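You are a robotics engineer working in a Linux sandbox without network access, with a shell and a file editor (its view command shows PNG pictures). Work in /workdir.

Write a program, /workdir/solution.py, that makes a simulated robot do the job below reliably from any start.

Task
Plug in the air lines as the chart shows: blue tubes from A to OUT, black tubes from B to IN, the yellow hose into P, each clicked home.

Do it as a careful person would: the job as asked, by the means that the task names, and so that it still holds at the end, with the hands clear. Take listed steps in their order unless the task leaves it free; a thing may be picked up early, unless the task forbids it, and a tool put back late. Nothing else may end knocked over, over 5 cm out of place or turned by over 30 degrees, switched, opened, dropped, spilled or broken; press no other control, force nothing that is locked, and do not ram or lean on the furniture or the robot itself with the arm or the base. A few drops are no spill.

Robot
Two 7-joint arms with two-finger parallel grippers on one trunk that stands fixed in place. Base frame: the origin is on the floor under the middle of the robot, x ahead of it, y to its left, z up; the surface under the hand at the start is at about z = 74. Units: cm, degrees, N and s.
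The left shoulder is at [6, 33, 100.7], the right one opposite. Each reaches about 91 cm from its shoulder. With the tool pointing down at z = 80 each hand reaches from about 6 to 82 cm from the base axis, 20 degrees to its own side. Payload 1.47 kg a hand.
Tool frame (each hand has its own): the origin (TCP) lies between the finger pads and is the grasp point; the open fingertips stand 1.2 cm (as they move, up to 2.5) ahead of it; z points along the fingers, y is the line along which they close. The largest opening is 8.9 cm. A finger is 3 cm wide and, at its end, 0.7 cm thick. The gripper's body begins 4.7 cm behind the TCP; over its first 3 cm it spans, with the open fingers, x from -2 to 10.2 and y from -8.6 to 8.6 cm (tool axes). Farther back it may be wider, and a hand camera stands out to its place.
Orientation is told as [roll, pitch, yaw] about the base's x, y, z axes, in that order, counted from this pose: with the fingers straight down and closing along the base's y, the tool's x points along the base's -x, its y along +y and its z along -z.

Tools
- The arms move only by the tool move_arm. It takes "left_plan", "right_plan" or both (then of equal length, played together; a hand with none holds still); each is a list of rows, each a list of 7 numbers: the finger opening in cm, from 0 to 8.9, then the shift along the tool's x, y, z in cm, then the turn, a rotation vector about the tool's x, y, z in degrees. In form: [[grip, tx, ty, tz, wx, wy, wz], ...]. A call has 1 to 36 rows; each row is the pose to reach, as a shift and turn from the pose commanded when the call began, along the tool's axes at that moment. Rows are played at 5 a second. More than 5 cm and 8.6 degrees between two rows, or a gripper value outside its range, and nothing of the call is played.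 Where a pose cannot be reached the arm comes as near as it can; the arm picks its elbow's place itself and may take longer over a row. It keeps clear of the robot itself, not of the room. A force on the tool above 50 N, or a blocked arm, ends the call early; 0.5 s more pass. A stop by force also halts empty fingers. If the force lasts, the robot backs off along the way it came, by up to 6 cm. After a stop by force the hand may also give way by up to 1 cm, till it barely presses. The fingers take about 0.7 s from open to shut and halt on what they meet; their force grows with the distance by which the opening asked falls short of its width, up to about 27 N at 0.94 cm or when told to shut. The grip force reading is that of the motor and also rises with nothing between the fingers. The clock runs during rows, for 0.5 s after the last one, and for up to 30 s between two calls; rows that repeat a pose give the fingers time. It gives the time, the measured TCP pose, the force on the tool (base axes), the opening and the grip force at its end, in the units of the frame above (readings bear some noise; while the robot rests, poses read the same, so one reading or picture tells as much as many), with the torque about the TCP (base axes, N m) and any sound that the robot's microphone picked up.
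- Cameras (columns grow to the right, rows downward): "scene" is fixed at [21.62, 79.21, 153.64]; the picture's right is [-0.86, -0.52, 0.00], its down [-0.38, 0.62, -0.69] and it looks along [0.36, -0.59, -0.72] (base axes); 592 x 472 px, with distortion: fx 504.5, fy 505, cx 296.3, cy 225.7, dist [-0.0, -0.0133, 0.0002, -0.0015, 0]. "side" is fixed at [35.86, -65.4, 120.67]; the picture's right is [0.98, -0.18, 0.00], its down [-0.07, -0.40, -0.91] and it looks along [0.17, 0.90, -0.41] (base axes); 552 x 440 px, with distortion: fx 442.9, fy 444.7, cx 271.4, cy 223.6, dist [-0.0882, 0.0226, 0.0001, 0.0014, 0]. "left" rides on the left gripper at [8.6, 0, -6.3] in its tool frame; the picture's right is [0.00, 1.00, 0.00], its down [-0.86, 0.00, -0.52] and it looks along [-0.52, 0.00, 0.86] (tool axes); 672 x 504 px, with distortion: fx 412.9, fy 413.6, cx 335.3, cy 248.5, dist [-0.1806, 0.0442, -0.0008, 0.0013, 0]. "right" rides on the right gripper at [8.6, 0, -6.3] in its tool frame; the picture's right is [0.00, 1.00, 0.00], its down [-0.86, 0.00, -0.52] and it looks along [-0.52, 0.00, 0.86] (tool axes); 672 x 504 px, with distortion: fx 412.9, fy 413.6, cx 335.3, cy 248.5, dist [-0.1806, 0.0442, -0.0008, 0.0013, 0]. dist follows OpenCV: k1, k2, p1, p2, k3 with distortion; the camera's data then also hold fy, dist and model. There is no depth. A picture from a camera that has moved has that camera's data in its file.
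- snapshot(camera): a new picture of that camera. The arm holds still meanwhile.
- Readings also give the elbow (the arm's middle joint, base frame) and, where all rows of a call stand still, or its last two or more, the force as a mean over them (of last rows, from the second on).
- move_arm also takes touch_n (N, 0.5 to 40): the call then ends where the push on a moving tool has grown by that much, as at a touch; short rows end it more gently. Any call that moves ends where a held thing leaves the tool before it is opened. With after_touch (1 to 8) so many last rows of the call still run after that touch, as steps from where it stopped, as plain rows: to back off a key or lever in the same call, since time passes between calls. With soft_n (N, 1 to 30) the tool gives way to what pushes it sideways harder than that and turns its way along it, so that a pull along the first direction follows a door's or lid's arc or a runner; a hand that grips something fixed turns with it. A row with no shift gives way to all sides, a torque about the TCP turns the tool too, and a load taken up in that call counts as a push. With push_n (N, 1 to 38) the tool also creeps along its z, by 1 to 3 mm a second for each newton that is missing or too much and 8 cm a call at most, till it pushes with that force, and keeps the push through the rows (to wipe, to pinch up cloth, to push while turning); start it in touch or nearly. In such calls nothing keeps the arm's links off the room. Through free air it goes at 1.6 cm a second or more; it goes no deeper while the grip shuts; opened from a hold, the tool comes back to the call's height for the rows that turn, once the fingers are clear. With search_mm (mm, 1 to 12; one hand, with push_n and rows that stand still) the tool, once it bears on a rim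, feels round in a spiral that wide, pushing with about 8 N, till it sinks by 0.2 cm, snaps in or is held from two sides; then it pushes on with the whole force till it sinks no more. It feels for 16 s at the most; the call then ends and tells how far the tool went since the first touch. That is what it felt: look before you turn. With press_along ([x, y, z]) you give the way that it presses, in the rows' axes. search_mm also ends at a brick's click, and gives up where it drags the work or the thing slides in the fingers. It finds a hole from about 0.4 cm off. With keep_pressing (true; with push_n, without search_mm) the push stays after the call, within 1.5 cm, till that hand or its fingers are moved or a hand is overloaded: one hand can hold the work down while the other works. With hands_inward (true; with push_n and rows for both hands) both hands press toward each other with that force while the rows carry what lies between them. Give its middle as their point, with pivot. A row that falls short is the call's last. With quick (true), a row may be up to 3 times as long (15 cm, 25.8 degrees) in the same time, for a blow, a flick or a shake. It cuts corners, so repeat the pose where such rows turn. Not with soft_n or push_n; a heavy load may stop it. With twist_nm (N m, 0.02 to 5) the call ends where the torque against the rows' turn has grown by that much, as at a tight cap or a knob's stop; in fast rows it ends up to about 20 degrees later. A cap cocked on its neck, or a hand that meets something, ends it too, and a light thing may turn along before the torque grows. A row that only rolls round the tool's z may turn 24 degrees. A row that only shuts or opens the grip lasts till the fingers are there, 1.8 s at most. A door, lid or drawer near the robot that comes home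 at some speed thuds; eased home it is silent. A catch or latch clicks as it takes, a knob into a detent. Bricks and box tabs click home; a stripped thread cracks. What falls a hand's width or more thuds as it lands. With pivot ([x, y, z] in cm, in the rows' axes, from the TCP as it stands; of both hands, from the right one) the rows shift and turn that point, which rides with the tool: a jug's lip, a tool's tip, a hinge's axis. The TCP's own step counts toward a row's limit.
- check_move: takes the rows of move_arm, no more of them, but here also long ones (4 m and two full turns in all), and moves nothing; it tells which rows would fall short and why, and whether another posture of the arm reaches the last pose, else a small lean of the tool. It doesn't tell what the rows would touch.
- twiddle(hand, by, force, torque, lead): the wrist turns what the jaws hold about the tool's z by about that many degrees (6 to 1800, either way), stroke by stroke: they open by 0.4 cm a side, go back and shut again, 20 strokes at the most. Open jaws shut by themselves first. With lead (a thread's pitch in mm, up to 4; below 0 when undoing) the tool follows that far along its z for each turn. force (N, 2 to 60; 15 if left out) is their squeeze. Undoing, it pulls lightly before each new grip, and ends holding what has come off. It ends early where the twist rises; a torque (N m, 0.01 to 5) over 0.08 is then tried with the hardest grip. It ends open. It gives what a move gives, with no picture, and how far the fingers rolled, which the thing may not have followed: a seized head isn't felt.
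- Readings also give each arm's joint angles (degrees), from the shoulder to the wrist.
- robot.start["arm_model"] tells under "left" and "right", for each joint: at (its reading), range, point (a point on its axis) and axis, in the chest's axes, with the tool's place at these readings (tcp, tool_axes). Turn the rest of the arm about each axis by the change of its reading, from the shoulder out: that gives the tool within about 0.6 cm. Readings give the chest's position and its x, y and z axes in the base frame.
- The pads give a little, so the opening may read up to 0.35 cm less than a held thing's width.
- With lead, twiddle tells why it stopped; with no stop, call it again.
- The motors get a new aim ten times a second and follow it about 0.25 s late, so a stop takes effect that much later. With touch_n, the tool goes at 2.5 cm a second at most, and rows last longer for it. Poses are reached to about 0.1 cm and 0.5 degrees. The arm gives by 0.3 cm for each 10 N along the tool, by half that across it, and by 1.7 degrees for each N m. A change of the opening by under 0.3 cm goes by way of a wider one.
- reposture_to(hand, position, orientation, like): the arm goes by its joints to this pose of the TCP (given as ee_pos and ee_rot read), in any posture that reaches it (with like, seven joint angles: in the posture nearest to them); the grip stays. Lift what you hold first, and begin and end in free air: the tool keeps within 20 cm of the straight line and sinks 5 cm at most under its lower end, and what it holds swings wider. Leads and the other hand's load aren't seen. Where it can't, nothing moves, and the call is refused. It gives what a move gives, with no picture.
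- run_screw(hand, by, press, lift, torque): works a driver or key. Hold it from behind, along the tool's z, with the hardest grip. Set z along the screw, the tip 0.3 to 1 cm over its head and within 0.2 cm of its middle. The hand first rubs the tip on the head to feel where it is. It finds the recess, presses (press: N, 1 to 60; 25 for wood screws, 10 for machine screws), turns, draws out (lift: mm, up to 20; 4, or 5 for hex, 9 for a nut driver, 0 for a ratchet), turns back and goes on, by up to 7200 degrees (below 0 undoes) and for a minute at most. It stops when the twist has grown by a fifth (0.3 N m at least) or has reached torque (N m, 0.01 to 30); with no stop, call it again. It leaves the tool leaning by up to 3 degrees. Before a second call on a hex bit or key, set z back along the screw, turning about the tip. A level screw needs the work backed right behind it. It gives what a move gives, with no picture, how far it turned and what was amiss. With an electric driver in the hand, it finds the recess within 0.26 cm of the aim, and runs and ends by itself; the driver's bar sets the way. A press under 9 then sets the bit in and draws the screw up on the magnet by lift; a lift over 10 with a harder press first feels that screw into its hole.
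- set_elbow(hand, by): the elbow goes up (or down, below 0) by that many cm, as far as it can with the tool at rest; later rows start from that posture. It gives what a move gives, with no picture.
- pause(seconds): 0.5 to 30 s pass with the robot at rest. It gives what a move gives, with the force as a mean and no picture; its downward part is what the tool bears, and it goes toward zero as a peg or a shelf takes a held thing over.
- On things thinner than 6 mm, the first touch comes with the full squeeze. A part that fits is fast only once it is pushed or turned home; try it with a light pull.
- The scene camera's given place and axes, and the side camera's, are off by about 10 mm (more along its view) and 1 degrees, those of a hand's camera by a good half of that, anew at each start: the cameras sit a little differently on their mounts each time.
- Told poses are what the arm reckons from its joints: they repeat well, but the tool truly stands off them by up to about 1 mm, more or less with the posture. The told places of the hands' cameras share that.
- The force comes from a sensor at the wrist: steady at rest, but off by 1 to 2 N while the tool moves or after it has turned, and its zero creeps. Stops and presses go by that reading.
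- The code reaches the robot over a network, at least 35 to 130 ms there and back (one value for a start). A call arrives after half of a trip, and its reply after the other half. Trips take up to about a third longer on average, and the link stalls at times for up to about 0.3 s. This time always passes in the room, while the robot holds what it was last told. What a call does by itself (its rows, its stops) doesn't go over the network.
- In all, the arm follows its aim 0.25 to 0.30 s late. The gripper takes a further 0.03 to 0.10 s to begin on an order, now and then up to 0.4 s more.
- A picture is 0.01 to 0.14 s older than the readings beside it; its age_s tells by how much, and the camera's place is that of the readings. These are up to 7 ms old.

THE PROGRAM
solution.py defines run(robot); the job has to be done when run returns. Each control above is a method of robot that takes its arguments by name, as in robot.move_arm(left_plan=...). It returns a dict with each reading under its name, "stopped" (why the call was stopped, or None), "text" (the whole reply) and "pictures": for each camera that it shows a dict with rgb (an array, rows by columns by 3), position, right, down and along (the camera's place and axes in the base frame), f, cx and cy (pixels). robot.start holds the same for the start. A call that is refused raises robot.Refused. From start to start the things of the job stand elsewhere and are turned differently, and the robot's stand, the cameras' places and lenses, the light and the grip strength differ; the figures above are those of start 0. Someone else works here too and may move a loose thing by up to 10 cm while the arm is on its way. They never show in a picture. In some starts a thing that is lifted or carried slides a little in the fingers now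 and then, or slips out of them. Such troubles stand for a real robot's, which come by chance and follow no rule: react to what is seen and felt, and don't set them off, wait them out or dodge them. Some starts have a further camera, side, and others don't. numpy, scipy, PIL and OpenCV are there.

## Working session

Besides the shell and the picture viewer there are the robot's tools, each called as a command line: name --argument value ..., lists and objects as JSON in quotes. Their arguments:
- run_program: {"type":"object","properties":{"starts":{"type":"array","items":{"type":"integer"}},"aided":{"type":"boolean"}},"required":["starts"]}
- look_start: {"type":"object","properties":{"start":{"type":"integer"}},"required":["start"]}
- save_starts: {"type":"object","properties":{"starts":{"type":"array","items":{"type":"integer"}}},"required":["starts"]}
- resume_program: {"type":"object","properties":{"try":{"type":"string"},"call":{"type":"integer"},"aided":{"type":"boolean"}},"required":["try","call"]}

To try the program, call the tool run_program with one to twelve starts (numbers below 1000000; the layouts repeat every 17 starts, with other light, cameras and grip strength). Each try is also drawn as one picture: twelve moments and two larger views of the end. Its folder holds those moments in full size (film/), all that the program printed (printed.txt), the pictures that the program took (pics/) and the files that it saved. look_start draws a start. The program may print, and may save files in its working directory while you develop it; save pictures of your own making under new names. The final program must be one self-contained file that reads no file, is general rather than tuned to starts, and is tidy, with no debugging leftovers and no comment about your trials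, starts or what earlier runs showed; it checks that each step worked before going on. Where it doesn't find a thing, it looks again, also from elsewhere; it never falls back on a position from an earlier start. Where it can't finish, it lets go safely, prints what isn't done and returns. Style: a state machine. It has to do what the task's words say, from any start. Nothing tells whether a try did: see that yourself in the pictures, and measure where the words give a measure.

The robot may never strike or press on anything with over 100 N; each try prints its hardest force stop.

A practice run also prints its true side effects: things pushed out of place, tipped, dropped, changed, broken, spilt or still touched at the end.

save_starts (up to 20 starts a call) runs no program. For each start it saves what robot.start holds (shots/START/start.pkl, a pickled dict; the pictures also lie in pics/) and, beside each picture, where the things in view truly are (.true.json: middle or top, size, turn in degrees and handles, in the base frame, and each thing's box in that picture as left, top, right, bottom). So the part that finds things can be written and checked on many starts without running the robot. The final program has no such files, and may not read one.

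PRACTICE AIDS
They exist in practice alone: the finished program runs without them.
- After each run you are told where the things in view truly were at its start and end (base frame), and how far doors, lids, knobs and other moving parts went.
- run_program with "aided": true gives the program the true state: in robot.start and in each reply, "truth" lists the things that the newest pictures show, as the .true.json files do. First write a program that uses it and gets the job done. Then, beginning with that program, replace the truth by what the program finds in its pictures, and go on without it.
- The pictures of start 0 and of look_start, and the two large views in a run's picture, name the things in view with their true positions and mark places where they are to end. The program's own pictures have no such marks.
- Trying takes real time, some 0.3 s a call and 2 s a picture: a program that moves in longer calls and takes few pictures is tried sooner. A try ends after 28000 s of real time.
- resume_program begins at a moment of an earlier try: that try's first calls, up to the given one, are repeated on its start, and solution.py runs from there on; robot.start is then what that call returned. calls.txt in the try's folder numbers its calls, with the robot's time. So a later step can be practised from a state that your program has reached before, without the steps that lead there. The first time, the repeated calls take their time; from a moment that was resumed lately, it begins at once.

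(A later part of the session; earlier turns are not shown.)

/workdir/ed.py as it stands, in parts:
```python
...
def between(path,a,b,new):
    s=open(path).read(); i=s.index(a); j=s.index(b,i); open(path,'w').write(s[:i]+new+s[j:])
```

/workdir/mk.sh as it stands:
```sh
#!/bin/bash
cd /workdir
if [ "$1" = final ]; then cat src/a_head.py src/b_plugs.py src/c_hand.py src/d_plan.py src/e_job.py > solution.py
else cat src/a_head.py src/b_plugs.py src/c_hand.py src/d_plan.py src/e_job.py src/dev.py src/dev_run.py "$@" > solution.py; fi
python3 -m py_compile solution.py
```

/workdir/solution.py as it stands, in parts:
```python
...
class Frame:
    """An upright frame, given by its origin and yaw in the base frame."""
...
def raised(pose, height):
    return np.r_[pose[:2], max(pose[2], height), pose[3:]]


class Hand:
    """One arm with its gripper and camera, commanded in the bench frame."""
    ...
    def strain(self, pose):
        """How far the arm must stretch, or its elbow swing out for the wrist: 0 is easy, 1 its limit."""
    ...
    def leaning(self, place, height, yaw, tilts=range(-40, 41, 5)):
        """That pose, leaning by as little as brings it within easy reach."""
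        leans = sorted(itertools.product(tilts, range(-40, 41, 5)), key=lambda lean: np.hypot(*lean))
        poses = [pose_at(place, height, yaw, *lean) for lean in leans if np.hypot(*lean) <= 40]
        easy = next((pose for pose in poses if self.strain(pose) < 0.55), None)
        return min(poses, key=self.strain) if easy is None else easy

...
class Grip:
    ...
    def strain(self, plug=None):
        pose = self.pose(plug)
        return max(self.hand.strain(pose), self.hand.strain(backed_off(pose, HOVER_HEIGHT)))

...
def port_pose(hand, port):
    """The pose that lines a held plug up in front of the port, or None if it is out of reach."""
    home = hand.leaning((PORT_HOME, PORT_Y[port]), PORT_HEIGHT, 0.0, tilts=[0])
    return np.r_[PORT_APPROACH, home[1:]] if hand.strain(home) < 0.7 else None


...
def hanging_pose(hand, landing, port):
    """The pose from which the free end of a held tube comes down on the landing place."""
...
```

```bash
cd /workdir && cat src/b_plugs.py && cat src/d_plan.py
```

```text
# ---------------------------------------------------------------------------------------------
# Finding the plugs

@dataclass(frozen=True, eq=False)
class Plug:
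    """A loose plug: where its collar meets its metal body, and the way its stem points."""
    colour: str
    neck: np.ndarray
    yaw: float
    score: float

    def at(self, ahead):
        return self.neck + ahead * heading(self.yaw)

    def near(self, other, distance, turn):
        return (self.colour == other.colour and np.linalg.norm(self.neck - other.neck) < distance
                and abs(wrap(self.yaw - other.yaw)) < turn)


class TableMap:
    """One hand-camera picture, redrawn as seen from straight above the table."""

    CELL = 0.1

    def __init__(self, view, visible, middle, half_size):
        self.view = view
        self.corner = np.asarray(middle) - half_size
        cells = np.stack(np.meshgrid(*(np.arange(0, 2 * half, self.CELL) for half in half_size), indexing="ij"), -1)
        x, y = np.moveaxis(cells + self.corner, -1, 0)
        points = np.stack([x, y, np.full_like(x, AXIS_HEIGHT)], -1)
        colours, inside = view.sample(points)
        bare = (x > TABLE_FRONT) & (np.abs(y) < TABLE_SIDE) & ((x < 0.6) | (y > 39.0) & (x < 15.0))
        self.valid = inside & bare & visible(points)
        logs = np.log(colours + 6)
        logs -= self.background(logs)
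        red, green, blue = np.moveaxis(logs, -1, 0)
        self.light = cv2.GaussianBlur(logs.mean(-1), (0, 0), 0.6)
        bluish = ramp(blue - red, 0.2, 0.7)
        yellowish = ramp(red - blue, 0.3, 1.0)
        dark = ramp(-np.maximum(blue, green), 0.25, 0.6) * (1 - bluish) * (1 - yellowish)
        self.layers = {colour: cv2.morphologyEx(layer, cv2.MORPH_CLOSE, np.ones((3, 3))) * self.valid
                       for colour, layer in zip(COLOURS, (bluish, dark, yellowish))}
        self.tubes = np.minimum(sum(self.layers.values()), 1)

    def background(self, logs):
        """The bare table's shading: a wide median, with unseen parts filled from their nearest."""
        coarse, known = logs[::4, ::4], ndimage.binary_erosion(self.valid[::4, ::4])
        if not known.any():
            return logs
        nearest = ndimage.distance_transform_edt(~known, return_distances=False, return_indices=True)
        filled = np.where(known[..., None], coarse, self.spread(coarse, known)[tuple(nearest)])
        median = cv2.medianBlur(np.clip(filled * 45, 0, 255).astype(np.uint8), 15).astype(np.float32) / 45
        return cv2.resize(cv2.GaussianBlur(median, (0, 0), 1.5), logs.shape[1::-1])

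    @staticmethod
    def spread(image, known):
        weight = known.astype(np.float32)
        return cv2.GaussianBlur(image * weight[..., None], (0, 0), 5) / (cv2.GaussianBlur(weight, (0, 0), 5) + 1e-6)[..., None]

    def read(self, layer, necks, yaws, ahead, aside):
        """A layer's values on a grid (ahead x aside) laid over each of the given plug poses."""
        cos, sin = heading(np.asarray(yaws))[:, :, None, None]
        u, v = np.meshgrid(ahead, aside, indexing="ij")
        origin = (np.asarray(necks) - self.corner)[:, :, None, None]
        cells = np.array([origin[:, 0] + u * cos - v * sin, origin[:, 1] + u * sin + v * cos]) / self.CELL
        return ndimage.map_coordinates(layer, cells, order=1, output=np.float32)

    def collar_score(self, layer, necks, yaws):
        """High where a tube widens to a collar and the colour then ends."""
        tube = self.read(layer, necks, yaws, [-1.5, -1.1, -0.7], [-0.15, 0.0, 0.15]).max(2).min(1)
        collar = self.read(layer, necks, yaws, [-0.2], [-0.42, 0.0, 0.42])[:, 0]
        body = self.read(self.tubes, necks, yaws, [0.35, 0.8, 1.3, 1.9, 2.5], [-0.45, 0.0, 0.45])
        clear = (1 - body[:, :2].max(2).mean(1)) * (1 - body.mean(2).max(1))
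        return tube * (collar.mean(1) + collar.min(1)) / 2 * clear

    def body_score(self, necks, yaws):
        """High where straight edges run along both sides of the body and a bright stem follows."""
        strips = self.read(self.light, necks, yaws, np.linspace(0.5, 2.5, 7), np.linspace(-1.2, 1.2, 17))
        slopes = np.diff(strips, axis=2)
        edges = np.maximum(np.abs(slopes.mean(1)) - 0.5 * slopes.std(1), 0)
        sides = np.sqrt(edges[:, :8].sum(1) * edges[:, 8:].sum(1))
        stem = self.read(self.light, necks, yaws, [3.4, 3.7, 4.0], [-0.65, -0.2, 0.0, 0.2, 0.65])
        ridge = (stem[..., 1:4].max(2) - stem[..., ::4].max(2)).mean(1)
        return np.sqrt(sides / (sides + 0.4)) * (0.4 + 0.8 * np.maximum(ridge, 0) / (np.abs(ridge) + 0.08))

    def plugs(self):
        found = []
        for colour, layer in self.layers.items():
            rim = ndimage.binary_dilation(layer > 0.6, iterations=2) & (layer < 0.8)
            necks = np.argwhere(rim[::2, ::2]) * 2 * self.CELL + self.corner
            if not len(necks):
                continue
            yaws = np.arange(0, 360, 15)
            scores = np.array([self.collar_score(layer, necks, np.full(len(necks), yaw)) for yaw in yaws])
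            best = scores.max(0)
            while best.max() > 0.2:
                index = best.argmax()
                found.append(self.refine(colour, necks[index], yaws[scores[:, index].argmax()]))
                best[np.linalg.norm(necks - necks[index], axis=1) < 1.0] = 0
        return [plug for plug in found if plug.score > 0.2 and self.sees(plug)]

    def refine(self, colour, neck, yaw):
        for shift, turn in ((0.1, 6.0), (0.05, 1.5)):
            grid = np.array(list(itertools.product(range(-2, 3), range(-2, 3), range(-4, 5))))
            necks, yaws = neck + grid[:, :2] * shift, yaw + grid[:, 2] * turn
            scores = self.collar_score(self.layers[colour], necks, yaws) * self.body_score(necks, yaws)
            neck, yaw = necks[scores.argmax()], yaws[scores.argmax()]
        slant = (neck - self.view.centre[:2]) @ heading(yaw) / self.view.centre[2]
        return Plug(colour, neck - 0.65 * slant * heading(yaw), wrap(yaw), float(scores.max()))

    def covered(self):
        """Points of the table that tubes cover; thin shadows are left out."""
        solid = ndimage.binary_opening(self.tubes > 0.6, np.ones((4, 4)))
        return np.argwhere(solid[::2, ::2]) * 2 * self.CELL + self.corner

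    def shows(self, plug):
        """Whether the plug's colour still runs up to its neck and ends there."""
        ahead = [-1.0, -0.4, 0.8, 1.3, 1.8, 2.3, 2.8]
        colour = self.read(self.layers[plug.colour], [plug.neck], [plug.yaw], ahead, [-0.25, 0.0, 0.25])[0].max(1)
        return colour[:2].min() > 0.5 and colour[2:].mean() < 0.65

    def sees(self, plug):
        seen = self.read(self.valid.astype(np.float32), [plug.neck], [plug.yaw], [-1.0, 0.3, 1.5, 2.5], [-0.4, 0.4])
        return seen.min() > 0.5


class Survey:
    """What lies on the table, merged from the maps of several pictures."""

    def __init__(self, maps, filled_ports):
        found = []
        for table in maps:
            seated = [table.view.project([SEATED_NECK, PORT_Y[port], PORT_HEIGHT]) for port in filled_ports]
            for plug in table.plugs():
                pixel = table.view.project([*plug.neck, AXIS_HEIGHT])
                if abs(plug.yaw) > 45 or all(np.linalg.norm(pixel - other) > 25 for other in seated):
                    found.append(plug)
        bodies = []
        for plug in sorted(found, key=lambda plug: -plug.score):
            if not any(plug.near(other, 2.0, 180) for other in bodies):
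                bodies.append(plug)
        self.plugs = [plug for plug in bodies if plug.score > 0.3]
        points = [table.covered() for table in maps] + [[AIR_OUTLET]]
        points += [[plug.at(ahead) + aside * heading(plug.yaw + 90)
                    for ahead in np.arange(0, 4.5, 0.4) for aside in (-0.6, 0.6)] for plug in self.plugs]
        self.clutter = cKDTree(np.concatenate(points))

    def of_colour(self, colour):
        return [plug for plug in self.plugs if plug.colour == colour]

    def room(self, points):
        """The least distance from these points to anything that lies on the table."""
        return self.clutter.query(points)[0].min()

    def without(self, plug):
        """The same survey with that plug and the end of its tube taken away."""
        ahead, aside = np.array([heading(plug.yaw), heading(plug.yaw + 90)]) @ (self.clutter.data - plug.neck).T
        rest = copy(self)
        rest.clutter = cKDTree(self.clutter.data[(np.abs(aside) > 1.3) | (ahead < -6.0) | (ahead > 5.2)])
        return rest


# ---------------------------------------------------------------------------------------------
# Choosing grips and places

def hand_outline():
    """Points on the narrowly opened hand, in tool axes from the grip point."""
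    linkage = [(2.0, 0.0), (2.5, 1.0), (2.5, 2.5), (2.5, 4.0), (3.3, 4.7), (4.4, 5.45), (5.5, 6.2),
               (6.5, 6.9), (6.5, 7.6), (5.9, 9.0)]
    points = [(x, side * y, up) for y, up in linkage for x in (-1.7, 0, 1.7) for side in (-1, 1)]
    points += itertools.product((-2.9, 0, 3.4), np.linspace(-5.4, 5.4, 5), (7.2, 9.0, 12.0))
    points += itertools.product((7.5, 11.0), (-2.5, 0, 2.5), (8.8, 11.0))
    return np.array(points) * [1, 1, -1] + [0, 0, AXIS_HEIGHT]


HAND_OUTLINE = hand_outline()


def clear_of_bench(pose, filled_ports, margin=0.35):
    """Whether the hand can come down along its fingers to that pose without meeting the bench."""
    boxes = np.array(BLOCKS + [(-7.0 if port in filled_ports else 0.0, y - 1.1, y + 1.1, 4.7, 6.9)
                               for port, y in PORT_Y.items()])
    outline = np.concatenate([HAND_OUTLINE - [0, 0, back] for back in np.arange(0.0, 8.0, 1.5)])
    x, y, z = (pose[:3] + outline @ tool_axes(pose).T).T[..., None]
    front, right, left, bottom, top = boxes.T
    return not ((x > front - margin) & (y > right - margin) & (y < left + margin)
                & (z > bottom - margin) & (z < top + margin)).any()


def backed_off(pose, distance):
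    return np.r_[pose[:3] - distance * tool_axes(pose)[:, 2], pose[3:]]


def finger_prints(place, yaw):
    """The middle lines of the two open fingertips on the table."""
    return np.array([place + ahead * heading(yaw) + aside * heading(yaw + 90)
                     for ahead in np.linspace(-1.5, 1.5, 7) for aside in (-1.75, 1.75)])


@dataclass(frozen=True, eq=False)
class Grip:
    """A way to hold a plug.  Only a true grip, upright and on the body, is fit for plugging in."""
    hand: Hand
    plug: Plug
    ahead: float = BODY_GRIP
    turn: float = 0.0
    roll: float = 0.0

    @property
    def true(self):
        return self.ahead == BODY_GRIP and self.turn == 0 and self.roll == 0

    def pose(self, plug=None):
        """The hand's pose with a fingertip on the table, for this plug or one that lies elsewhere."""
        plug = plug or self.plug
        place = plug.at(self.ahead)
        pose = pose_at(place, AXIS_HEIGHT, self.hand.unwrapped(place, plug.yaw + self.turn), 0.0, self.roll)
        roll = np.radians(abs(self.roll))
        return backed_off(pose, (2.0 * np.sin(roll) - AXIS_HEIGHT * (1 - np.cos(roll))) / np.cos(roll))

    def strain(self, plug=None):
        pose = self.pose(plug)
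        return max(self.hand.strain(pose), self.hand.strain(backed_off(pose, HOVER_HEIGHT)))

    def possible(self, filled_ports, plug=None):
        return self.strain(plug) < 0.95 and clear_of_bench(self.pose(plug), filled_ports)

    def room(self, survey):
        return survey.room(finger_prints(self.plug.at(self.ahead), self.plug.yaw))


def port_pose(hand, port):
    """The pose that lines a held plug up in front of the port, or None if it is out of reach."""
    home = hand.leaning((PORT_HOME, PORT_Y[port]), PORT_HEIGHT, 0.0, tilts=[0])
    return np.r_[PORT_APPROACH, home[1:]] if hand.strain(home) < 0.7 else None


def loop_spans(filled_ports):
    """The y of the right and the left end of each finished loop."""
    return [np.sort([PORT_Y[port] for port in line.ports]) for line in LINES
            if len(line.ports) == 2 and filled_ports.issuperset(line.ports)]


def under_loop(plug, filled_ports):
    """Whether the plug lies where a finished line may hang over it."""
    return plug.neck[0] > LOOP_FRONT and any(right - 3.0 < plug.neck[1] < left + 3.0
                                             for right, left in loop_spans(filled_ports))


def free_spot(survey, plug, wish, allowed):
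    """Where to lay a plug: near the wished-for neck and yaw, with room for the fingers, across no other tube."""
    others, options = survey.without(plug), []
    for offset in itertools.product(np.arange(-12.0, 12.1, 1.5), repeat=2):
        spot = replace(plug, neck=wish[:2] + offset, yaw=wish[2])
        if TABLE_FRONT + 5 < spot.neck[0] and abs(spot.neck[1]) < TABLE_SIDE - 16:
            room = others.room([spot.at(ahead) for ahead in (-1.0, 1.0, 3.0)])
            crosses = plug.colour != "yellow" and others.room(np.linspace(plug.neck, spot.neck, 40)) < 0.5
            options.append((np.linalg.norm(offset) - 5.0 * min(room, 4.5) + 12.0 * crosses, spot))
    return next((spot for _, spot in sorted(options, key=lambda option: option[0]) if allowed(spot)), None)


def lifting_path(hand, filled_ports):
    """Poses that peel a held tube off the table, or draw it out from under the loops that lie across it."""
    place, yaw = hand.pose[:2], hand.pose[3]
    top = place - 26.0 * heading(yaw)
    side = np.sign(heading(yaw)[1])
    for span in loop_spans(filled_ports):
        far, near = np.sort(side * span - side * place[1])
        if far < 0.0 and near > -TUBE_LENGTH - 8.0:
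            top[1] = side * max(side * top[1], side * place[1] + min(near + 19.0, 12.0))
    top = np.clip(top, (-22.0, -12.0), (-14.0, 52.0))
    shares = (0.0, 0.8, 1.0, 1.0) if side * (top[1] - place[1]) > 0 else (0.0, 0.15, 0.55, 1.0)
    return [hand.leaning(place + share * (top - place), height, yaw)
            for share, height in zip(shares, (3.0, 15.0, 32.0, HANG_HEIGHT))]


def hanging_pose(hand, landing, port):
    """The pose from which the free end of a held tube comes down on the landing place."""
    towards = np.degrees(np.arctan2(PORT_Y[port] - landing[1], PORT_APPROACH - landing[0]))
    yaw = max(towards, hand.bearing(landing) - 15.0, 0.0)
    pose = pose_at(landing, HANG_HEIGHT, yaw)
    for _ in range(3):
        pose = hand.leaning(landing + [LANDING_SKID, 0.0] - HANG_OFFSET * tool_axes(pose)[:2, 0], HANG_HEIGHT, yaw)
    return pose


def landing_place(survey, hand, line):
    """Where the free end should come down while the held end goes to the line's first port."""
    first, last = line.ports
    anchor = np.array([PORT_APPROACH, PORT_Y[first]])
    side = np.sign(PORT_Y[last] - PORT_Y[first])
    options = []
    for distance, angle in itertools.product((29.0, 32.0, 35.0), range(45, 76, 5)):
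        way = heading(180.0 - side * angle)
        landing = anchor + distance * way
        inside = landing[0] - TABLE_FRONT
        if inside < 11.0:
            continue
        room = survey.room([landing - 1.0 * way, landing - 4.0 * way])
        twin = min([np.linalg.norm(plug.neck - landing) for plug in survey.of_colour(line.colour)] + [10.0])
        strain = max(hand.strain(hanging_pose(hand, landing, first)), 0.65)
        options.append((min(room, 7.0) + 0.2 * twin + 0.15 * distance + 0.3 * min(inside, 14.0)
                        - 0.04 * angle - 15.0 * strain, landing))
    return max(options, key=lambda option: option[0])[1]
```

```bash
cd /workdir && cat src/dev.py src/dev_run.py src/t_land.py; cat land.py; cat mkcase.py; cat sh.py; cat ins.py; ls runs | tail -30; ls
```

```text
# ---- development wrapper: logs every call
import pickle as _pk, time as _tm
class _Log:
    def __init__(s,robot):
        s.r=robot; s.start=robot.start; s.Refused=robot.Refused; s.n=0; s.f=open('log.pkl','wb'); s.t=_tm.time(); s.meta={}; s.last=robot.start
    def __getattr__(s,name):
        def call(**kw):
            rep=getattr(s.r,name)(**kw); s.n+=1
            if name=='snapshot':
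                _pk.dump((s.n,kw['camera'],{**s.last,**rep},dict(s.meta)),s.f); s.f.flush()
                T=[(t['name'][:3],t['centre'],int((t['yaw']+270)%360-180),t['tilt']) for t in rep.get('truth',[]) if 'plug' in t['name']]
                s.say(f"  #{s.n} snap {kw['camera']}",T)
            else:
                for h in ('left','right'):
                    if h+'_plan' in kw or kw.get('hand')==h:
                        if name=='check_move': s.say(f'  #{s.n} check',h,rep['text'][:300]); continue
                        s.last={k:rep[k] for k in rep if k!='truth'}
                        s.say(f"  #{s.n} t={rep['time_s']} real={_tm.time()-s.t:.0f} {h[0]} n={len(kw.get(h+'_plan',[]))}",rep[h+'_ee_pos'],rep[h+'_ee_rot'],'F',rep.get(h+'_mean force',rep[h+'_force']),'w',rep[h+'_gripper_width'],rep[h+'_finger_force'],'q',[round(a) for a in rep[h+'_joint angles']],(rep['stopped'] or '')[:150],{k:rep[k] for k in rep if k not in s.start and 'mean' not in k and 'allow' not in k and k!='truth'} or '')
            return rep
        return call
    def say(s,*a):
        with open('dev.txt','a') as f: print(*a,file=f)

def run(robot):
    log=_Log(robot); job=Job(log)
    def wrapstate(name):
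        f=getattr(job,name)
        def g():
            log.say('==',name.upper(),sorted(job.filled)); 
            try: r=f()
            except Exception as e:
                log.say('!!',repr(e)); raise
            o=job.left.frame.origin
            if name=='calibrate':
                log.meta=dict(origin=o,yaw=job.left.frame.yaw,errors={h.side:h.camera_error for h in job.hands})
                log.say('bench',o.round(2),round(job.left.frame.yaw,2),[np.r_[h.camera_error[:3],np.degrees(h.camera_error[3:])].round(2) for h in job.hands])
                if DEV_INSPECT:
                    for h in (job.left,job.right):
                        job.use(h).face_ports(17.0,27.0,8.0,32.0); log.say('empty',h.side,sorted(empty_ports(h.view())))
            P=lambda p:(p.colour,p.at(1.95).round(1).tolist(),round(p.yaw),round(p.score,2))
            if name=='survey' and job.table and r==State.CHOOSE: log.say('seen',[P(p) for p in job.table.plugs])
            if name in('choose','pick') and r not in (State.SURVEY,State.FINISH) and job.grip:
                k=job.grip; log.say('grip',k.hand.side,P(k.plug),k.ahead,k.turn,k.roll,'room',round(k.room(job.table),2),'strain',round(k.strain(),2),'->',job.port if job.spot is None else P(job.spot),'depth',round(job.grip_depth,2))
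            if name=='lay_out': log.say('landing',job.free_ends[job.line].round(1))
            if name in('lay_out','carry') and DEV_PICS: job.hand.picture()
            return r
        setattr(job,name,g)
    for s in State:
        if s is not State.DONE: wrapstate(s.name.lower())
    job.run()
DEV_PICS=True
DEV_INSPECT=False

CASES={
476.6:([54.95, 25.05, 74.09],-0.06,['1A', '2A', '2B', 'lifter IN', 'lifter OUT', 'pusher OUT'],'1B'),  # 031_start103 239
233.3:([59.98, 24.94, 74.04],-0.14,['2A', 'lifter OUT'],'1A'),  # 031_start105 115
166.1:([65.06, 4.96, 74.07],-0.04,[],'2A'),  # 031_start113 89
135.2:([65.06, 5.05, 74.05],0.06,[],'2A'),  # 031_start115 71
227.2:([55.05, 24.96, 74.01],-0.01,['2A', 'lifter OUT'],'1A'),  # 031_start111 117
}
LAND={0:(-22.4,36.0),1:(-24.1,33.7),2:(-22.4,-36.0),3:(-22.4,-36.0),4:(-11.5,33.0)}
def run(robot):
    import time
    log=_Log(robot); job=Job(log)
    key=min(CASES,key=lambda t:abs(t-robot.start['time_s']))
    o,yaw,filled,port=CASES[key]; landing=np.array(LAND[list(CASES).index(key)])
    job.set_bench(Frame(o,yaw)); hand=job.hand=job.left; hand.opening=0.0; hand.carrying=True
    job.filled=set(filled); colour=job.line.colour
    def look(tag):
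        r=robot.snapshot(camera='scene')
        P=[(hand.frame.from_base(t['centre']).round(1).tolist(),int((t['yaw']+270)%360-180),t['tilt']) for t in r.get('truth',[]) if t['name']==colour+' air plug']
        print(tag,hand.pose.round(0).tolist(),[p for p in P if p[0][0]<-7 and p[0][2]<20])
    hand.move(*lifting_path(hand, job.filled), step=3.0, gently=True)
    goal=port_pose(hand,port)
    above=hanging_pose(hand,landing,port)
    hand.move(above,step=3.0,gently=True)
    hand.shift([0, 0, 0], hold=2 * SWING_ROWS)
    for i in range(5): look('hang'); time.sleep(0.2)
    poses=[hand.leaning(above[:2] + share * (goal[:2] - above[:2]), height, above[3] * (1 - share)) for share, height in ((0.0, 43.0), (0.4, 38.0), (0.8, 30.0), (1.0, 21.0))]+[raised(goal, 10.0) - [1.5, 0, 0, 0, 0, 0]]
    for k in range(2):
        hand.move(*poses, step=2.2, gently=True); look('whole')
        hand.move(goal - [0.5, 0, 0, 0, 0, 0], step=1.5); look('port')
        hand.move(*poses[::-1],above,step=3.0,gently=True); hand.shift([0, 0, 0], hold=2 * SWING_ROWS); look('hang')
    for p in poses:
        hand.move(p,step=2.2,gently=True); look('step')
# planned landing vs the true free end afterwards
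import glob,re,ast,sys,numpy as np
for run in sorted(glob.glob(f'runs/{sys.argv[1]}')):
    L=open(run+'/dev.txt').read().split('\n'); O=None
    for i,l in enumerate(L):
        if l.startswith('bench'): O=np.array([float(v) for v in l.split('[')[1].split(']')[0].split()])
        if l.startswith('grip'): g=l
        if l.startswith('landing'):
            P=np.array([float(v) for v in l.split('[')[1].split(']')[0].split()])
            m=re.match(r'\s+#(\d+) t=([\d.]+) real=\d+ (\w) n=\d+ (\[.*?\]) (\[.*?\]) F',L[i-2])
            pos=np.array(ast.literal_eval(m.group(4)))-O
            col=g.split("'")[1]; port=g.split('->')[1].split()[0]
            seen=next((k for k in L[i:] if k.startswith('seen')),None)
            if not seen: continue
            S=[t for t in ast.literal_eval(seen[5:]) if t[0]==col]
            S.sort(key=lambda t:np.linalg.norm(np.array(t[1])-P))
            print(run[5:].ljust(12),port,'plan',P,'hang',pos[:2].round(0),np.round(ast.literal_eval(m.group(5))),'seen',S[:1] and (S[0][1],S[0][2]),'d',S[:1] and (np.array(S[0][1])-P).round(0))
# python3 mkcase.py RUN PORT -> call number, time, bench
import sys,re,glob
for arg in sys.argv[1:]:
    run,port=arg.split(':')
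    L=open(f'runs/{run}/dev.txt').read().split('\n')
    for i,l in enumerate(L):
        if l.startswith('bench'): b=[float(v) for v in l.split('[')[1].split(']')[0].split()]; yaw=float(l.split(']')[1].split()[0])
        if l.startswith('== LAY_OUT') and f'-> {port} ' in L[i-1]:
            m=re.match(r'\s+#(\d+) t=([\d.]+)',L[i-2]); print(f"{m.group(2)}:({b},{yaw},{l.split(' ',2)[2]},'{port}'),  # {run} {m.group(1)}")
import sys,re,glob,ast
# condensed view of a dev.txt: python3 sh.py RUN [from] [to] [-t]
args=[a for a in sys.argv[1:] if not a.startswith('-')]
f=sorted(glob.glob(f'runs/{args[0]}*/dev.txt'),key=len)[0]
lo=int(args[1]) if len(args)>1 else 0; hi=int(args[2]) if len(args)>2 else 10**9
n=0; last=None; O=None
for l in open(f):
    l=l.rstrip()
    m=re.match(r'\s+#(\d+) ',l)
    if m: n=int(m.group(1))
    if l.startswith('bench'): O=[float(v) for v in l.split('[')[1].split(']')[0].split()]
    if not lo<=n<=hi: continue
    if ' snap ' in l and m:
        T=ast.literal_eval(l[l.index('['):])
        if '-t' in sys.argv and O:
            S=[f"{t[0]}({t[1][0]-O[0]:.0f},{t[1][1]-O[1]:.0f},{t[1][2]-74:.1f}|{t[2]},{t[3]})" for t in T]
            d=[s for s in S if not last or s not in last]
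            print(l[:l.index('[')],' '.join(d)); last=S
        continue
    if m and '-m' not in sys.argv:
        if 'thud' in l: print('  thud at',n)
        continue
    if m: l=re.sub(r'real=\d+ ','',l); l=re.sub(r'; the commanded pose[^{]*','',l); l=re.sub(r'stopped in row \d+ \(\w+ hand\): ','',l); print(l[:230]); continue
    if l.startswith('=='): print(l.split('[')[0],'#',n,end=' ' if '-m' not in sys.argv and '-t' not in sys.argv else '\n'); continue
    print(l)
import glob,re,ast,sys,numpy as np
for run in sorted(glob.glob(f'runs/{sys.argv[1]}')):
    L=open(run+'/dev.txt').read().split('\n'); O=None; held=None; port=''
    for i,l in enumerate(L):
        if l.startswith('bench'): O=np.array([float(v) for v in l.split('[')[1].split(']')[0].split()])
        if l.startswith('grip'): port=l.split('->')[1].split('depth')[0].strip(); dep=l.split('depth')[1]
        if ' snap ' in l and '[' in l:
            T=ast.literal_eval(l[l.index('['):]); h=[t for t in T if 82<t[1][2]<87]
            if h and last is not None: held=(np.round(np.array(h[0][1])-last,2).tolist(),h[0][2],h[0][3],lastrot)
        m=re.match(r'\s+#(\d+) t=([\d.]+) real=\d+ (\w) n=\d+ (\[.*?\]) (\[.*?\]) F (\[.*?\])',l)
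        if m:
            pos=np.array(ast.literal_eval(m.group(4))); t=float(m.group(2))
            if 'first touch' in l or 'snap\'' in l:
                w=re.search(r'first touch\': (\[.*?\])',l); nx=re.search(r' F (\[.*?\])',L[i+1])
                print(run[5:],m.group(1),f'{port:11}','CLICK' if "'snap" in l else '-----',f'x={pos[0]-O[0]:.2f} dyz={pos[1]-last[1]:.2f},{pos[2]-last[2]:.2f} rot',m.group(5),'went',w and w.group(1),f'dt={t-lt:.1f}','pull',nx and nx.group(1).split(',')[0][1:],'held',held and held[:3])
            last=pos; lastrot=m.group(5); lt=t
024_start27
024_start29
024_start46
025_start30
025_start32
025_start40
025_start42
025_start44
025_start55
025_start63
025_start67
026_start63
027_start63
028_start44
029_start63
030_start30
031_start102
031_start103
031_start104
031_start105
031_start107
031_start109
031_start111
031_start112
031_start113
031_start114
031_start115
031_start116
032_start103
033_start115
__pycache__
cal1.py
cal2.py
cu.py
dev2.py
devlib.py
drag.py
e1.py
e2.py
e3.py
e4.py
e5.py
ed.py
geo.py
ins.py
kin.py
land.py
lay.py
lg.py
mk.sh
mkcase.py
mont.py
o1.py
pics
pr.py
runs
sh.py
shots
show.py
solution.py
src
src_v024
start0
t_bench.py
t_crop.py
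t_cu2.py
t_empty.py
t_empty2.py
t_feat.py
t_hand.py
t_plug.py
t_port.py
t_time.py
t_unw.py
view
x1.py
x2.py
```

```bash
cd /workdir && python3 land.py '031*'; cat runs/032_start103/printed.txt; cat runs/033_start115/printed.txt; ls runs/031_start105; cat runs/031_start105/printed.txt
```

```text
031_start102 2A plan [-21.5 -40.1] hang [-16. -32.] [-35.   4.  57.] seen ([-25.0, -38.8], -86) d [-4.  1.]
031_start102 1A plan [-21.5  35.3] hang [-13.  39.] [-33. -21.  23.] seen ([-24.6, 33.3], 84) d [-3. -2.]
031_start102 2B plan [-21.5 -35.3] hang [-15. -27.] [-26.  14.  54.] seen ([-22.6, -33.5], -75) d [-1.  2.]
031_start102 1B plan [-24.6  34.3] hang [-16.  39.] [-32. -21.  24.] seen ([-27.9, 36.3], 90) d [-3.  2.]
031_start103 2A plan [-21.5 -40.1] hang [-16. -31.] [-10.   5.  59.] seen ([-22.5, -38.4], -80) d [-1.  2.]
031_start103 1A plan [-24.1  33.7] hang [-5.  5.] [-0.  0. -0.] seen ([-21.8, 32.9], 74) d [ 2. -1.]
031_start103 2B plan [-21.5 -35.3] hang [-15. -27.] [-5.  5. 60.] seen ([-21.7, -30.4], -68) d [-0.  5.]
031_start103 1B plan [-22.4  36. ] hang [-5. 10.] [-0.  0.  0.] seen ([-34.0, 35.1], 122) d [-12.  -1.]
031_start104 2A plan [-21.5 -40.1] hang [-15. -31.] [-32.  17.  50.] seen ([-22.5, -38.2], -80) d [-1.  2.]
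031_start104 1A plan [-21.5  35.3] hang [-12.  39.] [-36. -12.  15.] seen ([-21.0, 32.4], 72) d [ 0. -3.]
031_start104 2B plan [-21.5 -35.3] hang [-16. -26.] [-26.  13.  53.] seen ([-24.5, -33.5], -84) d [-3.  2.]
031_start104 1B plan [-21.5  40.1] hang [-13.  45.] [-33. -22.  26.] seen ([-21.5, 37.3], 70) d [ 0. -3.]
031_start105 2A plan [-21.5 -40.1] hang [-16. -31.] [-15.   5.  59.] seen ([-23.3, -33.5], -74) d [-2.  7.]
031_start105 1A plan [-24.1  33.7] hang [-6.  5.] [-0.  0. -0.] seen ([-30.2, 31.1], 99) d [-6. -3.]
031_start107 2A plan [-21.5 -40.1] hang [-15. -32.] [-36.   8.  54.] seen ([-21.1, -38.2], -74) d [0. 2.]
031_start107 1A plan [-16.3  31.3] hang [-7. 34.] [-32. -22.  13.] seen ([-17.7, 31.1], 63) d [-1. -0.]
031_start107 2B plan [-21.5 -35.3] hang [-16. -26.] [-26.  13.  54.] seen ([-25.2, -32.5], -84) d [-4.  3.]
031_start107 1B plan [-16.   42.7] hang [-5. 10.] [0. 0. 0.] seen ([-15.8, 37.7], 56) d [ 0. -5.]
031_start109 2A plan [-21.5 -40.1] hang [-15. -32.] [-36.   8.  54.] seen ([-25.1, -38.9], -86) d [-4.  1.]
031_start109 1A plan [-16.3  31.3] hang [-7. 34.] [-32. -22.  13.] seen ([-20.1, 34.0], 68) d [-4.  3.]
031_start109 2B plan [-21.5 -35.3] hang [-15. -27.] [-26.  13.  54.] seen ([-23.6, -33.4], -80) d [-2.  2.]
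031_start109 1B plan [-21.5  40.1] hang [-13.  45.] [-32. -21.  26.] seen ([-21.2, 37.2], 72) d [ 0. -3.]
031_start111 2A plan [-21.5 -40.1] hang [-16. -31.] [-10.   5.  59.] seen ([-23.3, -38.9], -78) d [-2.  1.]
031_start111 1A plan [-11.5  33. ] hang [-4. 38.] [-29. -27.  32.] seen ([-3.4, 32.1], 27) d [ 8. -1.]
031_start111 2B plan [-21.5 -35.3] hang [-16. -27.] [-5.  5. 60.] seen ([-25.3, -33.3], -87) d [-4.  2.]
031_start111 1B plan [-22.4  36. ] hang [-5. 10.] [-0.  0.  0.] seen [] d []
031_start112 2A plan [-21.5 -40.1] hang [-16. -31.] [-16.   5.  59.] seen ([-25.1, -38.0], -87) d [-4.  2.]
031_start112 1A plan [-24.6  29.5] hang [-17.  35.] [-32. -21.  35.] seen ([-22.2, 32.2], 76) d [2. 3.]
031_start112 2B plan [-21.5 -35.3] hang [-15. -27.] [-10.   5.  60.] seen ([-24.2, -32.7], -81) d [-3.  3.]
031_start112 1B plan [-24.5  30.3] hang [-17.  36.] [-32. -21.  36.] seen [] d []
031_start113 2A plan [-22.4 -36. ] hang [-17. -27.] [-40.   0.  55.] seen ([-29.1, -36.7], -94) d [-7. -1.]
031_start113 1A plan [-13.9  32.3] hang [-5. 35.] [-33. -22.  13.] seen ([-13.7, 30.8], 50) d [ 0. -1.]
031_start113 2B plan [-22.4 -31.2] hang [-17. -23.] [-35.  -0.  55.] seen ([-23.8, -30.0], -74) d [-1.  1.]
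031_start113 1B plan [-13.9  37.1] hang [-5. 40.] [-33. -22.  13.] seen [] d []
031_start114 2A plan [-21.5 -40.1] hang [-15. -32.] [-21.  14.  55.] seen ([-21.8, -38.3], -76) d [-0.  2.]
031_start114 1A plan [-24.1  33.7] hang [-14.  38.] [-35.  -0.  17.] seen ([-26.0, 34.0], 90) d [-2.  0.]
031_start114 2B plan [-21.5 -35.3] hang [-15. -27.] [-15.  10.  58.] seen ([-22.1, -31.8], -76) d [-1.  3.]
031_start114 1B plan [-24.1  38.5] hang [-15.  44.] [-40.  -0.  25.] seen ([-26.2, 36.3], 86) d [-2. -2.]
031_start115 2A plan [-22.4 -36. ] hang [-17. -27.] [-40.  -0.  55.] seen ([-15.3, -38.3], -57) d [ 7. -2.]
031_start115 1A plan [-24.1  33.7] hang [-14.  36.] [-36. -12.   9.] seen ([-23.7, 32.4], 82) d [ 0. -1.]
031_start115 2B plan [-22.4 -31.2] hang [-17. -23.] [-35.  -0.  55.] seen ([-23.1, -34.6], -82) d [-1. -3.]
031_start115 1B plan [-22.4  36. ] hang [-13.  39.] [-33. -22.  13.] seen ([-23.3, 39.0], 81) d [-1.  3.]
031_start116 2A plan [-21.5 -40.1] hang [-15. -32.] [-35.   8.  54.] seen ([-23.7, -37.8], -82) d [-2.  2.]
031_start116 1A plan [-18.8  36.7] hang [-10.  41.] [-32. -22.  20.] seen ([-17.8, 32.7], 68) d [ 1. -4.]
031_start116 2B plan [-21.5 -35.3] hang [-15. -27.] [-26.  14.  54.] seen ([-22.6, -31.9], -72) d [-1.  3.]
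031_start116 1B plan [-21.5  40.1] hang [-13.  45.] [-32. -21.  26.] seen ([-21.7, 39.3], 80) d [-0. -1.]
hang [-15.0, 42.0, 49.0, 31.0, 25.0, -30.0] [([-24.7, 38.3, 8.8], 32, 9)]
hang [-15.0, 42.0, 49.0, 31.0, 25.0, -30.0] [([-23.3, 38.9, 8.6], 32, 7)]
hang [-15.0, 42.0, 49.0, 31.0, 25.0, -30.0] [([-19.4, 34.6, 8.6], 37, 3)]
hang [-15.0, 42.0, 49.0, 31.0, 25.0, -30.0] [([-18.0, 31.4, 9.1], 41, 9)]
hang [-15.0, 42.0, 49.0, 31.0, 25.0, -30.0] [([-20.5, 33.1, 8.8], 39, 6)]
whole [-5.0, 10.0, 10.0, -0.0, -0.0, -0.0] [([-24.0, 37.7, 0.8], -105, 95)]
port [-5.0, 10.0, 6.0, 0.0, 0.0, 0.0] [([-24.2, 38.6, 0.8], -98, 93)]
hang [-15.0, 42.0, 49.0, 32.0, 25.0, -30.0] [([-19.5, 34.3, 8.6], 38, 4)]
whole [-5.0, 10.0, 10.0, -0.0, -0.0, 0.0] [([-24.8, 37.0, 0.8], -104, 95)]
port [-4.0, 10.0, 6.0, 0.0, -0.0, 0.0] [([-25.6, 38.8, 0.7], -93, 93)]
hang [-15.0, 42.0, 49.0, 31.0, 25.0, -30.0] [([-23.9, 37.3, 8.6], 33, 7)]
step [-15.0, 42.0, 43.0, 32.0, 25.0, -30.0] [([-23.4, 36.8, 2.6], 33, 6)]
step [-11.0, 29.0, 38.0, 19.0, 15.0, 30.0] [([-20.9, 33.3, 2.2], 53, 28)]
step [-6.0, 16.0, 30.0, 6.0, -0.0, 0.0] [([-20.0, 31.6, 1.0], 50, 72)]
step [-4.0, 10.0, 21.0, -0.0, 0.0, 0.0] [([-20.2, 31.4, 0.6], 81, 90)]
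step [-5.0, 10.0, 10.0, -0.0, 0.0, 0.0] [([-23.3, 38.7, 0.6], -94, 90)]
hang [-16.0, -28.0, 49.0, 55.0, -0.0, -40.0] [([-22.7, -35.6, 9.9], -147, 1), ([-11.8, -10.3, 0.7], -90, 90), ([-11.9, 34.4, 0.7], 90, 90)]
hang [-16.0, -28.0, 49.0, 55.0, -0.0, -40.0] [([-20.7, -39.9, 10.2], -142, 8), ([-11.8, -10.3, 0.7], -90, 90), ([-11.9, 34.4, 0.7], 90, 90)]
hang [-16.0, -28.0, 49.0, 55.0, -0.0, -40.0] [([-20.8, -38.3, 10.0], -142, 5), ([-11.8, -10.3, 0.7], -90, 90), ([-11.9, 34.4, 0.7], 90, 90)]
hang [-16.0, -28.0, 49.0, 55.0, -0.0, -40.0] [([-22.6, -34.0, 9.8], -147, 3), ([-11.8, -10.3, 0.7], -90, 90), ([-11.9, 34.4, 0.7], 90, 90)]
hang [-16.0, -28.0, 49.0, 55.0, -0.0, -40.0] [([-23.3, -34.0, 9.8], -149, 3), ([-11.8, -10.3, 0.7], -90, 90), ([-11.9, 34.4, 0.7], 90, 90)]
whole [-6.0, -10.0, 10.0, 0.0, 0.0, 0.0] [([-28.4, -36.5, 0.8], -93, 91), ([-11.8, -10.3, 0.7], -90, 90), ([-11.9, 34.4, 0.7], 90, 90)]
port [-4.0, -10.0, 6.0, -0.0, -0.0, -0.0] [([-28.4, -36.8, 0.7], -91, 90), ([-11.8, -10.3, 0.7], -90, 90), ([-11.9, 34.4, 0.7], 90, 90)]
hang [-16.0, -28.0, 49.0, 55.0, -0.0, -40.0] [([-20.6, -36.2, 9.8], -144, 4), ([-11.8, -10.3, 0.7], -90, 90), ([-11.9, 34.4, 0.7], 90, 90)]
whole [-6.0, -10.0, 10.0, 0.0, -0.0, 0.0] [([-27.6, -37.5, 0.7], -94, 90), ([-11.8, -10.3, 0.7], -90, 90), ([-11.9, 34.4, 0.7], 90, 90)]
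port [-4.0, -10.0, 6.0, 0.0, -0.0, 0.0] [([-27.4, -37.7, 0.7], -91, 90), ([-11.8, -10.3, 0.7], -90, 90), ([-11.9, 34.4, 0.7], 90, 90)]
hang [-16.0, -28.0, 49.0, 55.0, -0.0, -40.0] [([-20.8, -35.9, 10.0], -145, 4), ([-11.8, -10.3, 0.7], -90, 90), ([-11.9, 34.4, 0.7], 90, 90)]
step [-16.0, -28.0, 43.0, 55.0, -15.0, -30.0] [([-23.2, -36.2, 5.2], -145, 3), ([-11.8, -10.3, 0.7], -90, 90), ([-11.9, 34.4, 0.7], 90, 90)]
step [-11.0, -21.0, 38.0, 33.0, 0.0, -25.0] [([-23.6, -33.2, 2.4], -148, 15), ([-11.8, -10.3, 0.7], -90, 90), ([-11.9, 34.4, 0.7], 90, 90)]
step [-6.0, -13.0, 30.0, 11.0, 5.0, -10.0] [([-23.6, -31.2, 1.0], -118, 73), ([-11.8, -10.3, 0.7], -90, 90), ([-11.9, 34.4, 0.7], 90, 90)]
step [-4.0, -10.0, 21.0, -0.0, 0.0, -5.0] [([-23.5, -31.0, 0.7], -83, 90), ([-11.8, -10.3, 0.7], -90, 90), ([-11.9, 34.4, 0.7], 90, 90)]
step [-6.0, -10.0, 10.0, 0.0, -0.0, 0.0] [([-26.8, -36.9, 0.7], -86, 90), ([-11.8, -10.3, 0.7], -90, 90), ([-11.9, 34.4, 0.7], 90, 90)]
calls.txt
dev.txt
film
film.png
log.pkl
pics
printed.txt
solution.py
No blue plug can be taken for port pusher OUT.
Not plugged in: pusher OUT, pusher IN, 1B, P, 2B, lifter IN.
```

```bash
cd /workdir && cat ed.py && ./mk.sh final && cat > t_path.py <<'EOF'
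import numpy as np, solution as S, time
from solution import *
class R: start={}
def mk(X,Y):
    h=Hand(R,'left'); h.frame=Frame((X,Y,74)); return h
stands=[(65,15),(55,25),(60,10),(60,25),(65,10),(60,20),(65,5),(55,15),(60,15)]
for X,Y in stands:
    h=mk(X,Y)
    for port,land in (('2A',(-21.5,-40.1)),('2B',(-21.5,-35.3)),('1A',(-24.1,33.7)),('1A',(-16.3,31.3)),('1B',(-22.4,36.0)),('1B',(-16,42.7))):
        goal=port_pose(h,port); above=hanging_pose(h,np.array(land),port)
        P=[above]+[h.leaning(above[:2] + s * (goal[:2] - above[:2]), z, above[3] * (1 - s)) for s, z in ((0.0, 43.0), (0.4, 38.0), (0.8, 30.0), (1.0, 21.0))]+[raised(goal,10)]
        worst=max(h.strain(between(a,b,t)) for a,b in zip(P,P[1:]) for t in (0,.25,.5,.75))
        lin=max(h.strain(np.r_[p[:4],between(above,goal,s)[4:]]) for p,s in zip(P,(0,0,.4,.8,1,1)))
        print((X,Y),port,land,'yaw',round(above[3]),[tuple(int(v) for v in p[4:]) for p in P],'worst',round(worst,2),'lin',round(lin,2))
EOF
python3 t_path.py
```

```text
def sub(path,old,new,count=1):
    s=open(path).read(); assert old in s,(path,old); open(path,'w').write(s.replace(old,new,count))
def between(path,a,b,new):
    s=open(path).read(); i=s.index(a); j=s.index(b,i); open(path,'w').write(s[:i]+new+s[j:])
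(65, 15) 2A (-21.5, -40.1) yaw 60 [(-5, -35), (-10, -25), (0, -15), (0, -5), (0, 0), (0, 0)] worst 0.44 lin 0.4
(65, 15) 2B (-21.5, -35.3) yaw 60 [(-15, -25), (-5, -20), (0, -10), (0, 0), (0, 0), (0, 0)] worst 0.52 lin 0.52
(65, 15) 1A (-24.1, 33.7) yaw 9 [(25, -30), (25, -30), (5, 0), (0, 0), (0, 0), (0, 0)] worst 0.69 lin 0.69
(65, 15) 1A (-16.3, 31.3) yaw 2 [(25, -30), (30, -25), (15, 10), (0, 0), (0, 0), (0, 0)] worst 0.78 lin 0.78
(65, 15) 1B (-22.4, 36.0) yaw 11 [(25, -30), (25, -30), (15, 10), (0, 0), (0, 0), (0, 0)] worst 0.72 lin 0.72
(65, 15) 1B (-16, 42.7) yaw 15 [(30, -25), (30, -25), (25, 20), (0, 0), (0, 0), (0, 0)] worst 0.89 lin 0.89
(55, 25) 2A (-21.5, -40.1) yaw 60 [(-5, -10), (-5, 0), (0, 0), (0, 0), (0, 0), (0, 0)] worst 0.51 lin 0.51
(55, 25) 2B (-21.5, -35.3) yaw 60 [(-5, -5), (0, 0), (0, 0), (0, 0), (0, 0), (0, 0)] worst 0.47 lin 0.47
(55, 25) 1A (-24.1, 33.7) yaw 31 [(15, -35), (25, -30), (10, 10), (0, 0), (0, 0), (0, 0)] worst 0.67 lin 0.66
(55, 25) 1A (-16.3, 31.3) yaw 20 [(25, -30), (25, -30), (20, 20), (0, 0), (0, 0), (0, 0)] worst 0.73 lin 0.71
(55, 25) 1B (-22.4, 36.0) yaw 31 [(25, -30), (25, -30), (15, 30), (0, 0), (0, 0), (0, 0)] worst 0.74 lin 0.69
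(55, 25) 1B (-16, 42.7) yaw 31 [(30, -25), (30, -25), (25, 30), (0, 5), (0, 0), (0, 0)] worst 0.84 lin 0.83
(60, 10) 2A (-21.5, -40.1) yaw 60 [(-10, -35), (-15, -25), (0, -15), (0, 0), (0, 0), (0, 0)] worst 0.5 lin 0.5
(60, 10) 2B (-21.5, -35.3) yaw 60 [(-15, -25), (-5, -20), (0, -10), (0, 0), (0, 0), (0, 0)] worst 0.54 lin 0.54
(60, 10) 1A (-24.1, 33.7) yaw 5 [(0, -40), (15, -35), (0, 0), (0, 0), (0, 0), (0, 0)] worst 0.6 lin 0.61
(60, 10) 1A (-16.3, 31.3) yaw 0 [(25, -30), (25, -30), (0, 0), (0, 0), (0, 0), (0, 0)] worst 0.66 lin 0.66
(60, 10) 1B (-22.4, 36.0) yaw 7 [(0, -40), (25, -30), (0, 0), (0, 0), (0, 0), (0, 0)] worst 0.62 lin 0.64
(60, 10) 1B (-16, 42.7) yaw 12 [(25, -30), (25, -30), (10, 0), (0, 0), (0, 0), (0, 0)] worst 0.75 lin 0.75
(60, 25) 2A (-21.5, -40.1) yaw 60 [(-5, -15), (0, -10), (0, 0), (0, 0), (0, 0), (0, 0)] worst 0.54 lin 0.54
(60, 25) 2B (-21.5, -35.3) yaw 60 [(-5, -10), (-5, 0), (0, 0), (0, 0), (0, 0), (0, 0)] worst 0.54 lin 0.54
(60, 25) 1A (-24.1, 33.7) yaw 26 [(25, -30), (25, -30), (15, 20), (0, 0), (0, 0), (0, 0)] worst 0.72 lin 0.7
(60, 25) 1A (-16.3, 31.3) yaw 17 [(25, -30), (30, -25), (25, 25), (0, 0), (0, 0), (0, 0)] worst 0.78 lin 0.77
(60, 25) 1B (-22.4, 36.0) yaw 27 [(25, -30), (25, -30), (25, 30), (0, 5), (0, 0), (0, 0)] worst 0.76 lin 0.73
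(60, 25) 1B (-16, 42.7) yaw 27 [(30, -25), (30, -25), (30, 25), (0, 10), (0, 0), (0, 0)] worst 0.96 lin 0.96
(65, 10) 2A (-21.5, -40.1) yaw 60 [(-15, -35), (-15, -30), (0, -20), (5, -5), (0, 0), (0, 0)] worst 0.79 lin 0.79
(65, 10) 2B (-21.5, -35.3) yaw 60 [(-15, -30), (-5, -25), (0, -15), (0, -5), (0, 0), (0, 0)] worst 0.49 lin 0.49
(65, 10) 1A (-24.1, 33.7) yaw 2 [(25, -30), (25, -30), (0, 0), (0, 0), (0, 0), (0, 0)] worst 0.68 lin 0.68
(65, 10) 1A (-16.3, 31.3) yaw 0 [(25, -30), (25, -30), (5, 0), (0, 0), (0, 0), (0, 0)] worst 0.69 lin 0.69
(65, 10) 1B (-22.4, 36.0) yaw 5 [(25, -30), (25, -30), (5, 5), (0, 0), (0, 0), (0, 0)] worst 0.7 lin 0.7
(65, 10) 1B (-16, 42.7) yaw 10 [(30, -25), (30, -25), (20, 5), (0, 0), (0, 0), (0, 0)] worst 0.83 lin 0.83
(60, 20) 2A (-21.5, -40.1) yaw 60 [(-10, -20), (0, -15), (0, -5), (0, 0), (0, 0), (0, 0)] worst 0.5 lin 0.5
(60, 20) 2B (-21.5, -35.3) yaw 60 [(-10, -15), (0, -10), (0, 0), (0, 0), (0, 0), (0, 0)] worst 0.46 lin 0.46
(60, 20) 1A (-24.1, 33.7) yaw 20 [(25, -30), (25, -30), (5, 0), (0, 0), (0, 0), (0, 0)] worst 0.67 lin 0.67
(60, 20) 1A (-16.3, 31.3) yaw 11 [(25, -30), (25, -30), (20, 5), (0, 0), (0, 0), (0, 0)] worst 0.73 lin 0.73
(60, 20) 1B (-22.4, 36.0) yaw 21 [(25, -30), (25, -30), (15, 20), (0, 0), (0, 0), (0, 0)] worst 0.72 lin 0.7
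(60, 20) 1B (-16, 42.7) yaw 23 [(30, -25), (30, -25), (25, 30), (0, 0), (0, 0), (0, 0)] worst 0.85 lin 0.85
(65, 5) 2A (-21.5, -40.1) yaw 60 [(-15, -35), (-15, -35), (15, -25), (10, -10), (0, -5), (0, 0)] worst 1.49 lin 1.49
(65, 5) 2B (-21.5, -35.3) yaw 60 [(-15, -35), (-15, -30), (5, -20), (5, -5), (0, 0), (0, 0)] worst 0.82 lin 0.82
(65, 5) 1A (-24.1, 33.7) yaw 0 [(15, -35), (25, -30), (0, 0), (0, 0), (0, 0), (0, 0)] worst 0.59 lin 0.59
(65, 5) 1A (-16.3, 31.3) yaw 0 [(15, -35), (30, -25), (0, 0), (0, 0), (0, 0), (0, 0)] worst 0.56 lin 0.58
(65, 5) 1B (-22.4, 36.0) yaw 0 [(25, -30), (25, -30), (0, 0), (0, 0), (0, 0), (0, 0)] worst 0.65 lin 0.65
(65, 5) 1B (-16, 42.7) yaw 4 [(30, -25), (30, -25), (10, 0), (0, 0), (0, 0), (0, 0)] worst 0.79 lin 0.79
(55, 15) 2A (-21.5, -40.1) yaw 60 [(-15, -20), (-5, -15), (0, -5), (0, 0), (0, 0), (0, 0)] worst 0.47 lin 0.46
(55, 15) 2B (-21.5, -35.3) yaw 60 [(-10, -15), (0, -10), (0, 0), (0, 0), (0, 0), (0, 0)] worst 0.49 lin 0.49
(55, 15) 1A (-24.1, 33.7) yaw 17 [(0, -40), (15, -35), (0, 0), (0, 0), (0, 0), (0, 0)] worst 0.6 lin 0.6
(55, 15) 1A (-16.3, 31.3) yaw 7 [(15, -35), (25, -30), (0, 0), (0, 0), (0, 0), (0, 0)] worst 0.66 lin 0.66
(55, 15) 1B (-22.4, 36.0) yaw 19 [(0, -40), (15, -35), (0, 0), (0, 0), (0, 0), (0, 0)] worst 0.6 lin 0.61
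(55, 15) 1B (-16, 42.7) yaw 22 [(25, -30), (25, -30), (15, 5), (0, 0), (0, 0), (0, 0)] worst 0.72 lin 0.72
(60, 15) 2A (-21.5, -40.1) yaw 60 [(-15, -25), (-5, -20), (0, -10), (0, 0), (0, 0), (0, 0)] worst 0.51 lin 0.51
(60, 15) 2B (-21.5, -35.3) yaw 60 [(-10, -20), (0, -15), (0, -5), (0, 0), (0, 0), (0, 0)] worst 0.52 lin 0.52
(60, 15) 1A (-24.1, 33.7) yaw 13 [(0, -40), (25, -30), (0, 0), (0, 0), (0, 0), (0, 0)] worst 0.61 lin 0.63
(60, 15) 1A (-16.3, 31.3) yaw 4 [(25, -30), (25, -30), (5, 5), (0, 0), (0, 0), (0, 0)] worst 0.71 lin 0.71
(60, 15) 1B (-22.4, 36.0) yaw 15 [(25, -30), (25, -30), (5, 5), (0, 0), (0, 0), (0, 0)] worst 0.68 lin 0.68
(60, 15) 1B (-16, 42.7) yaw 18 [(30, -25), (30, -25), (15, 20), (0, 0), (0, 0), (0, 0)] worst 0.78 lin 0.78
```

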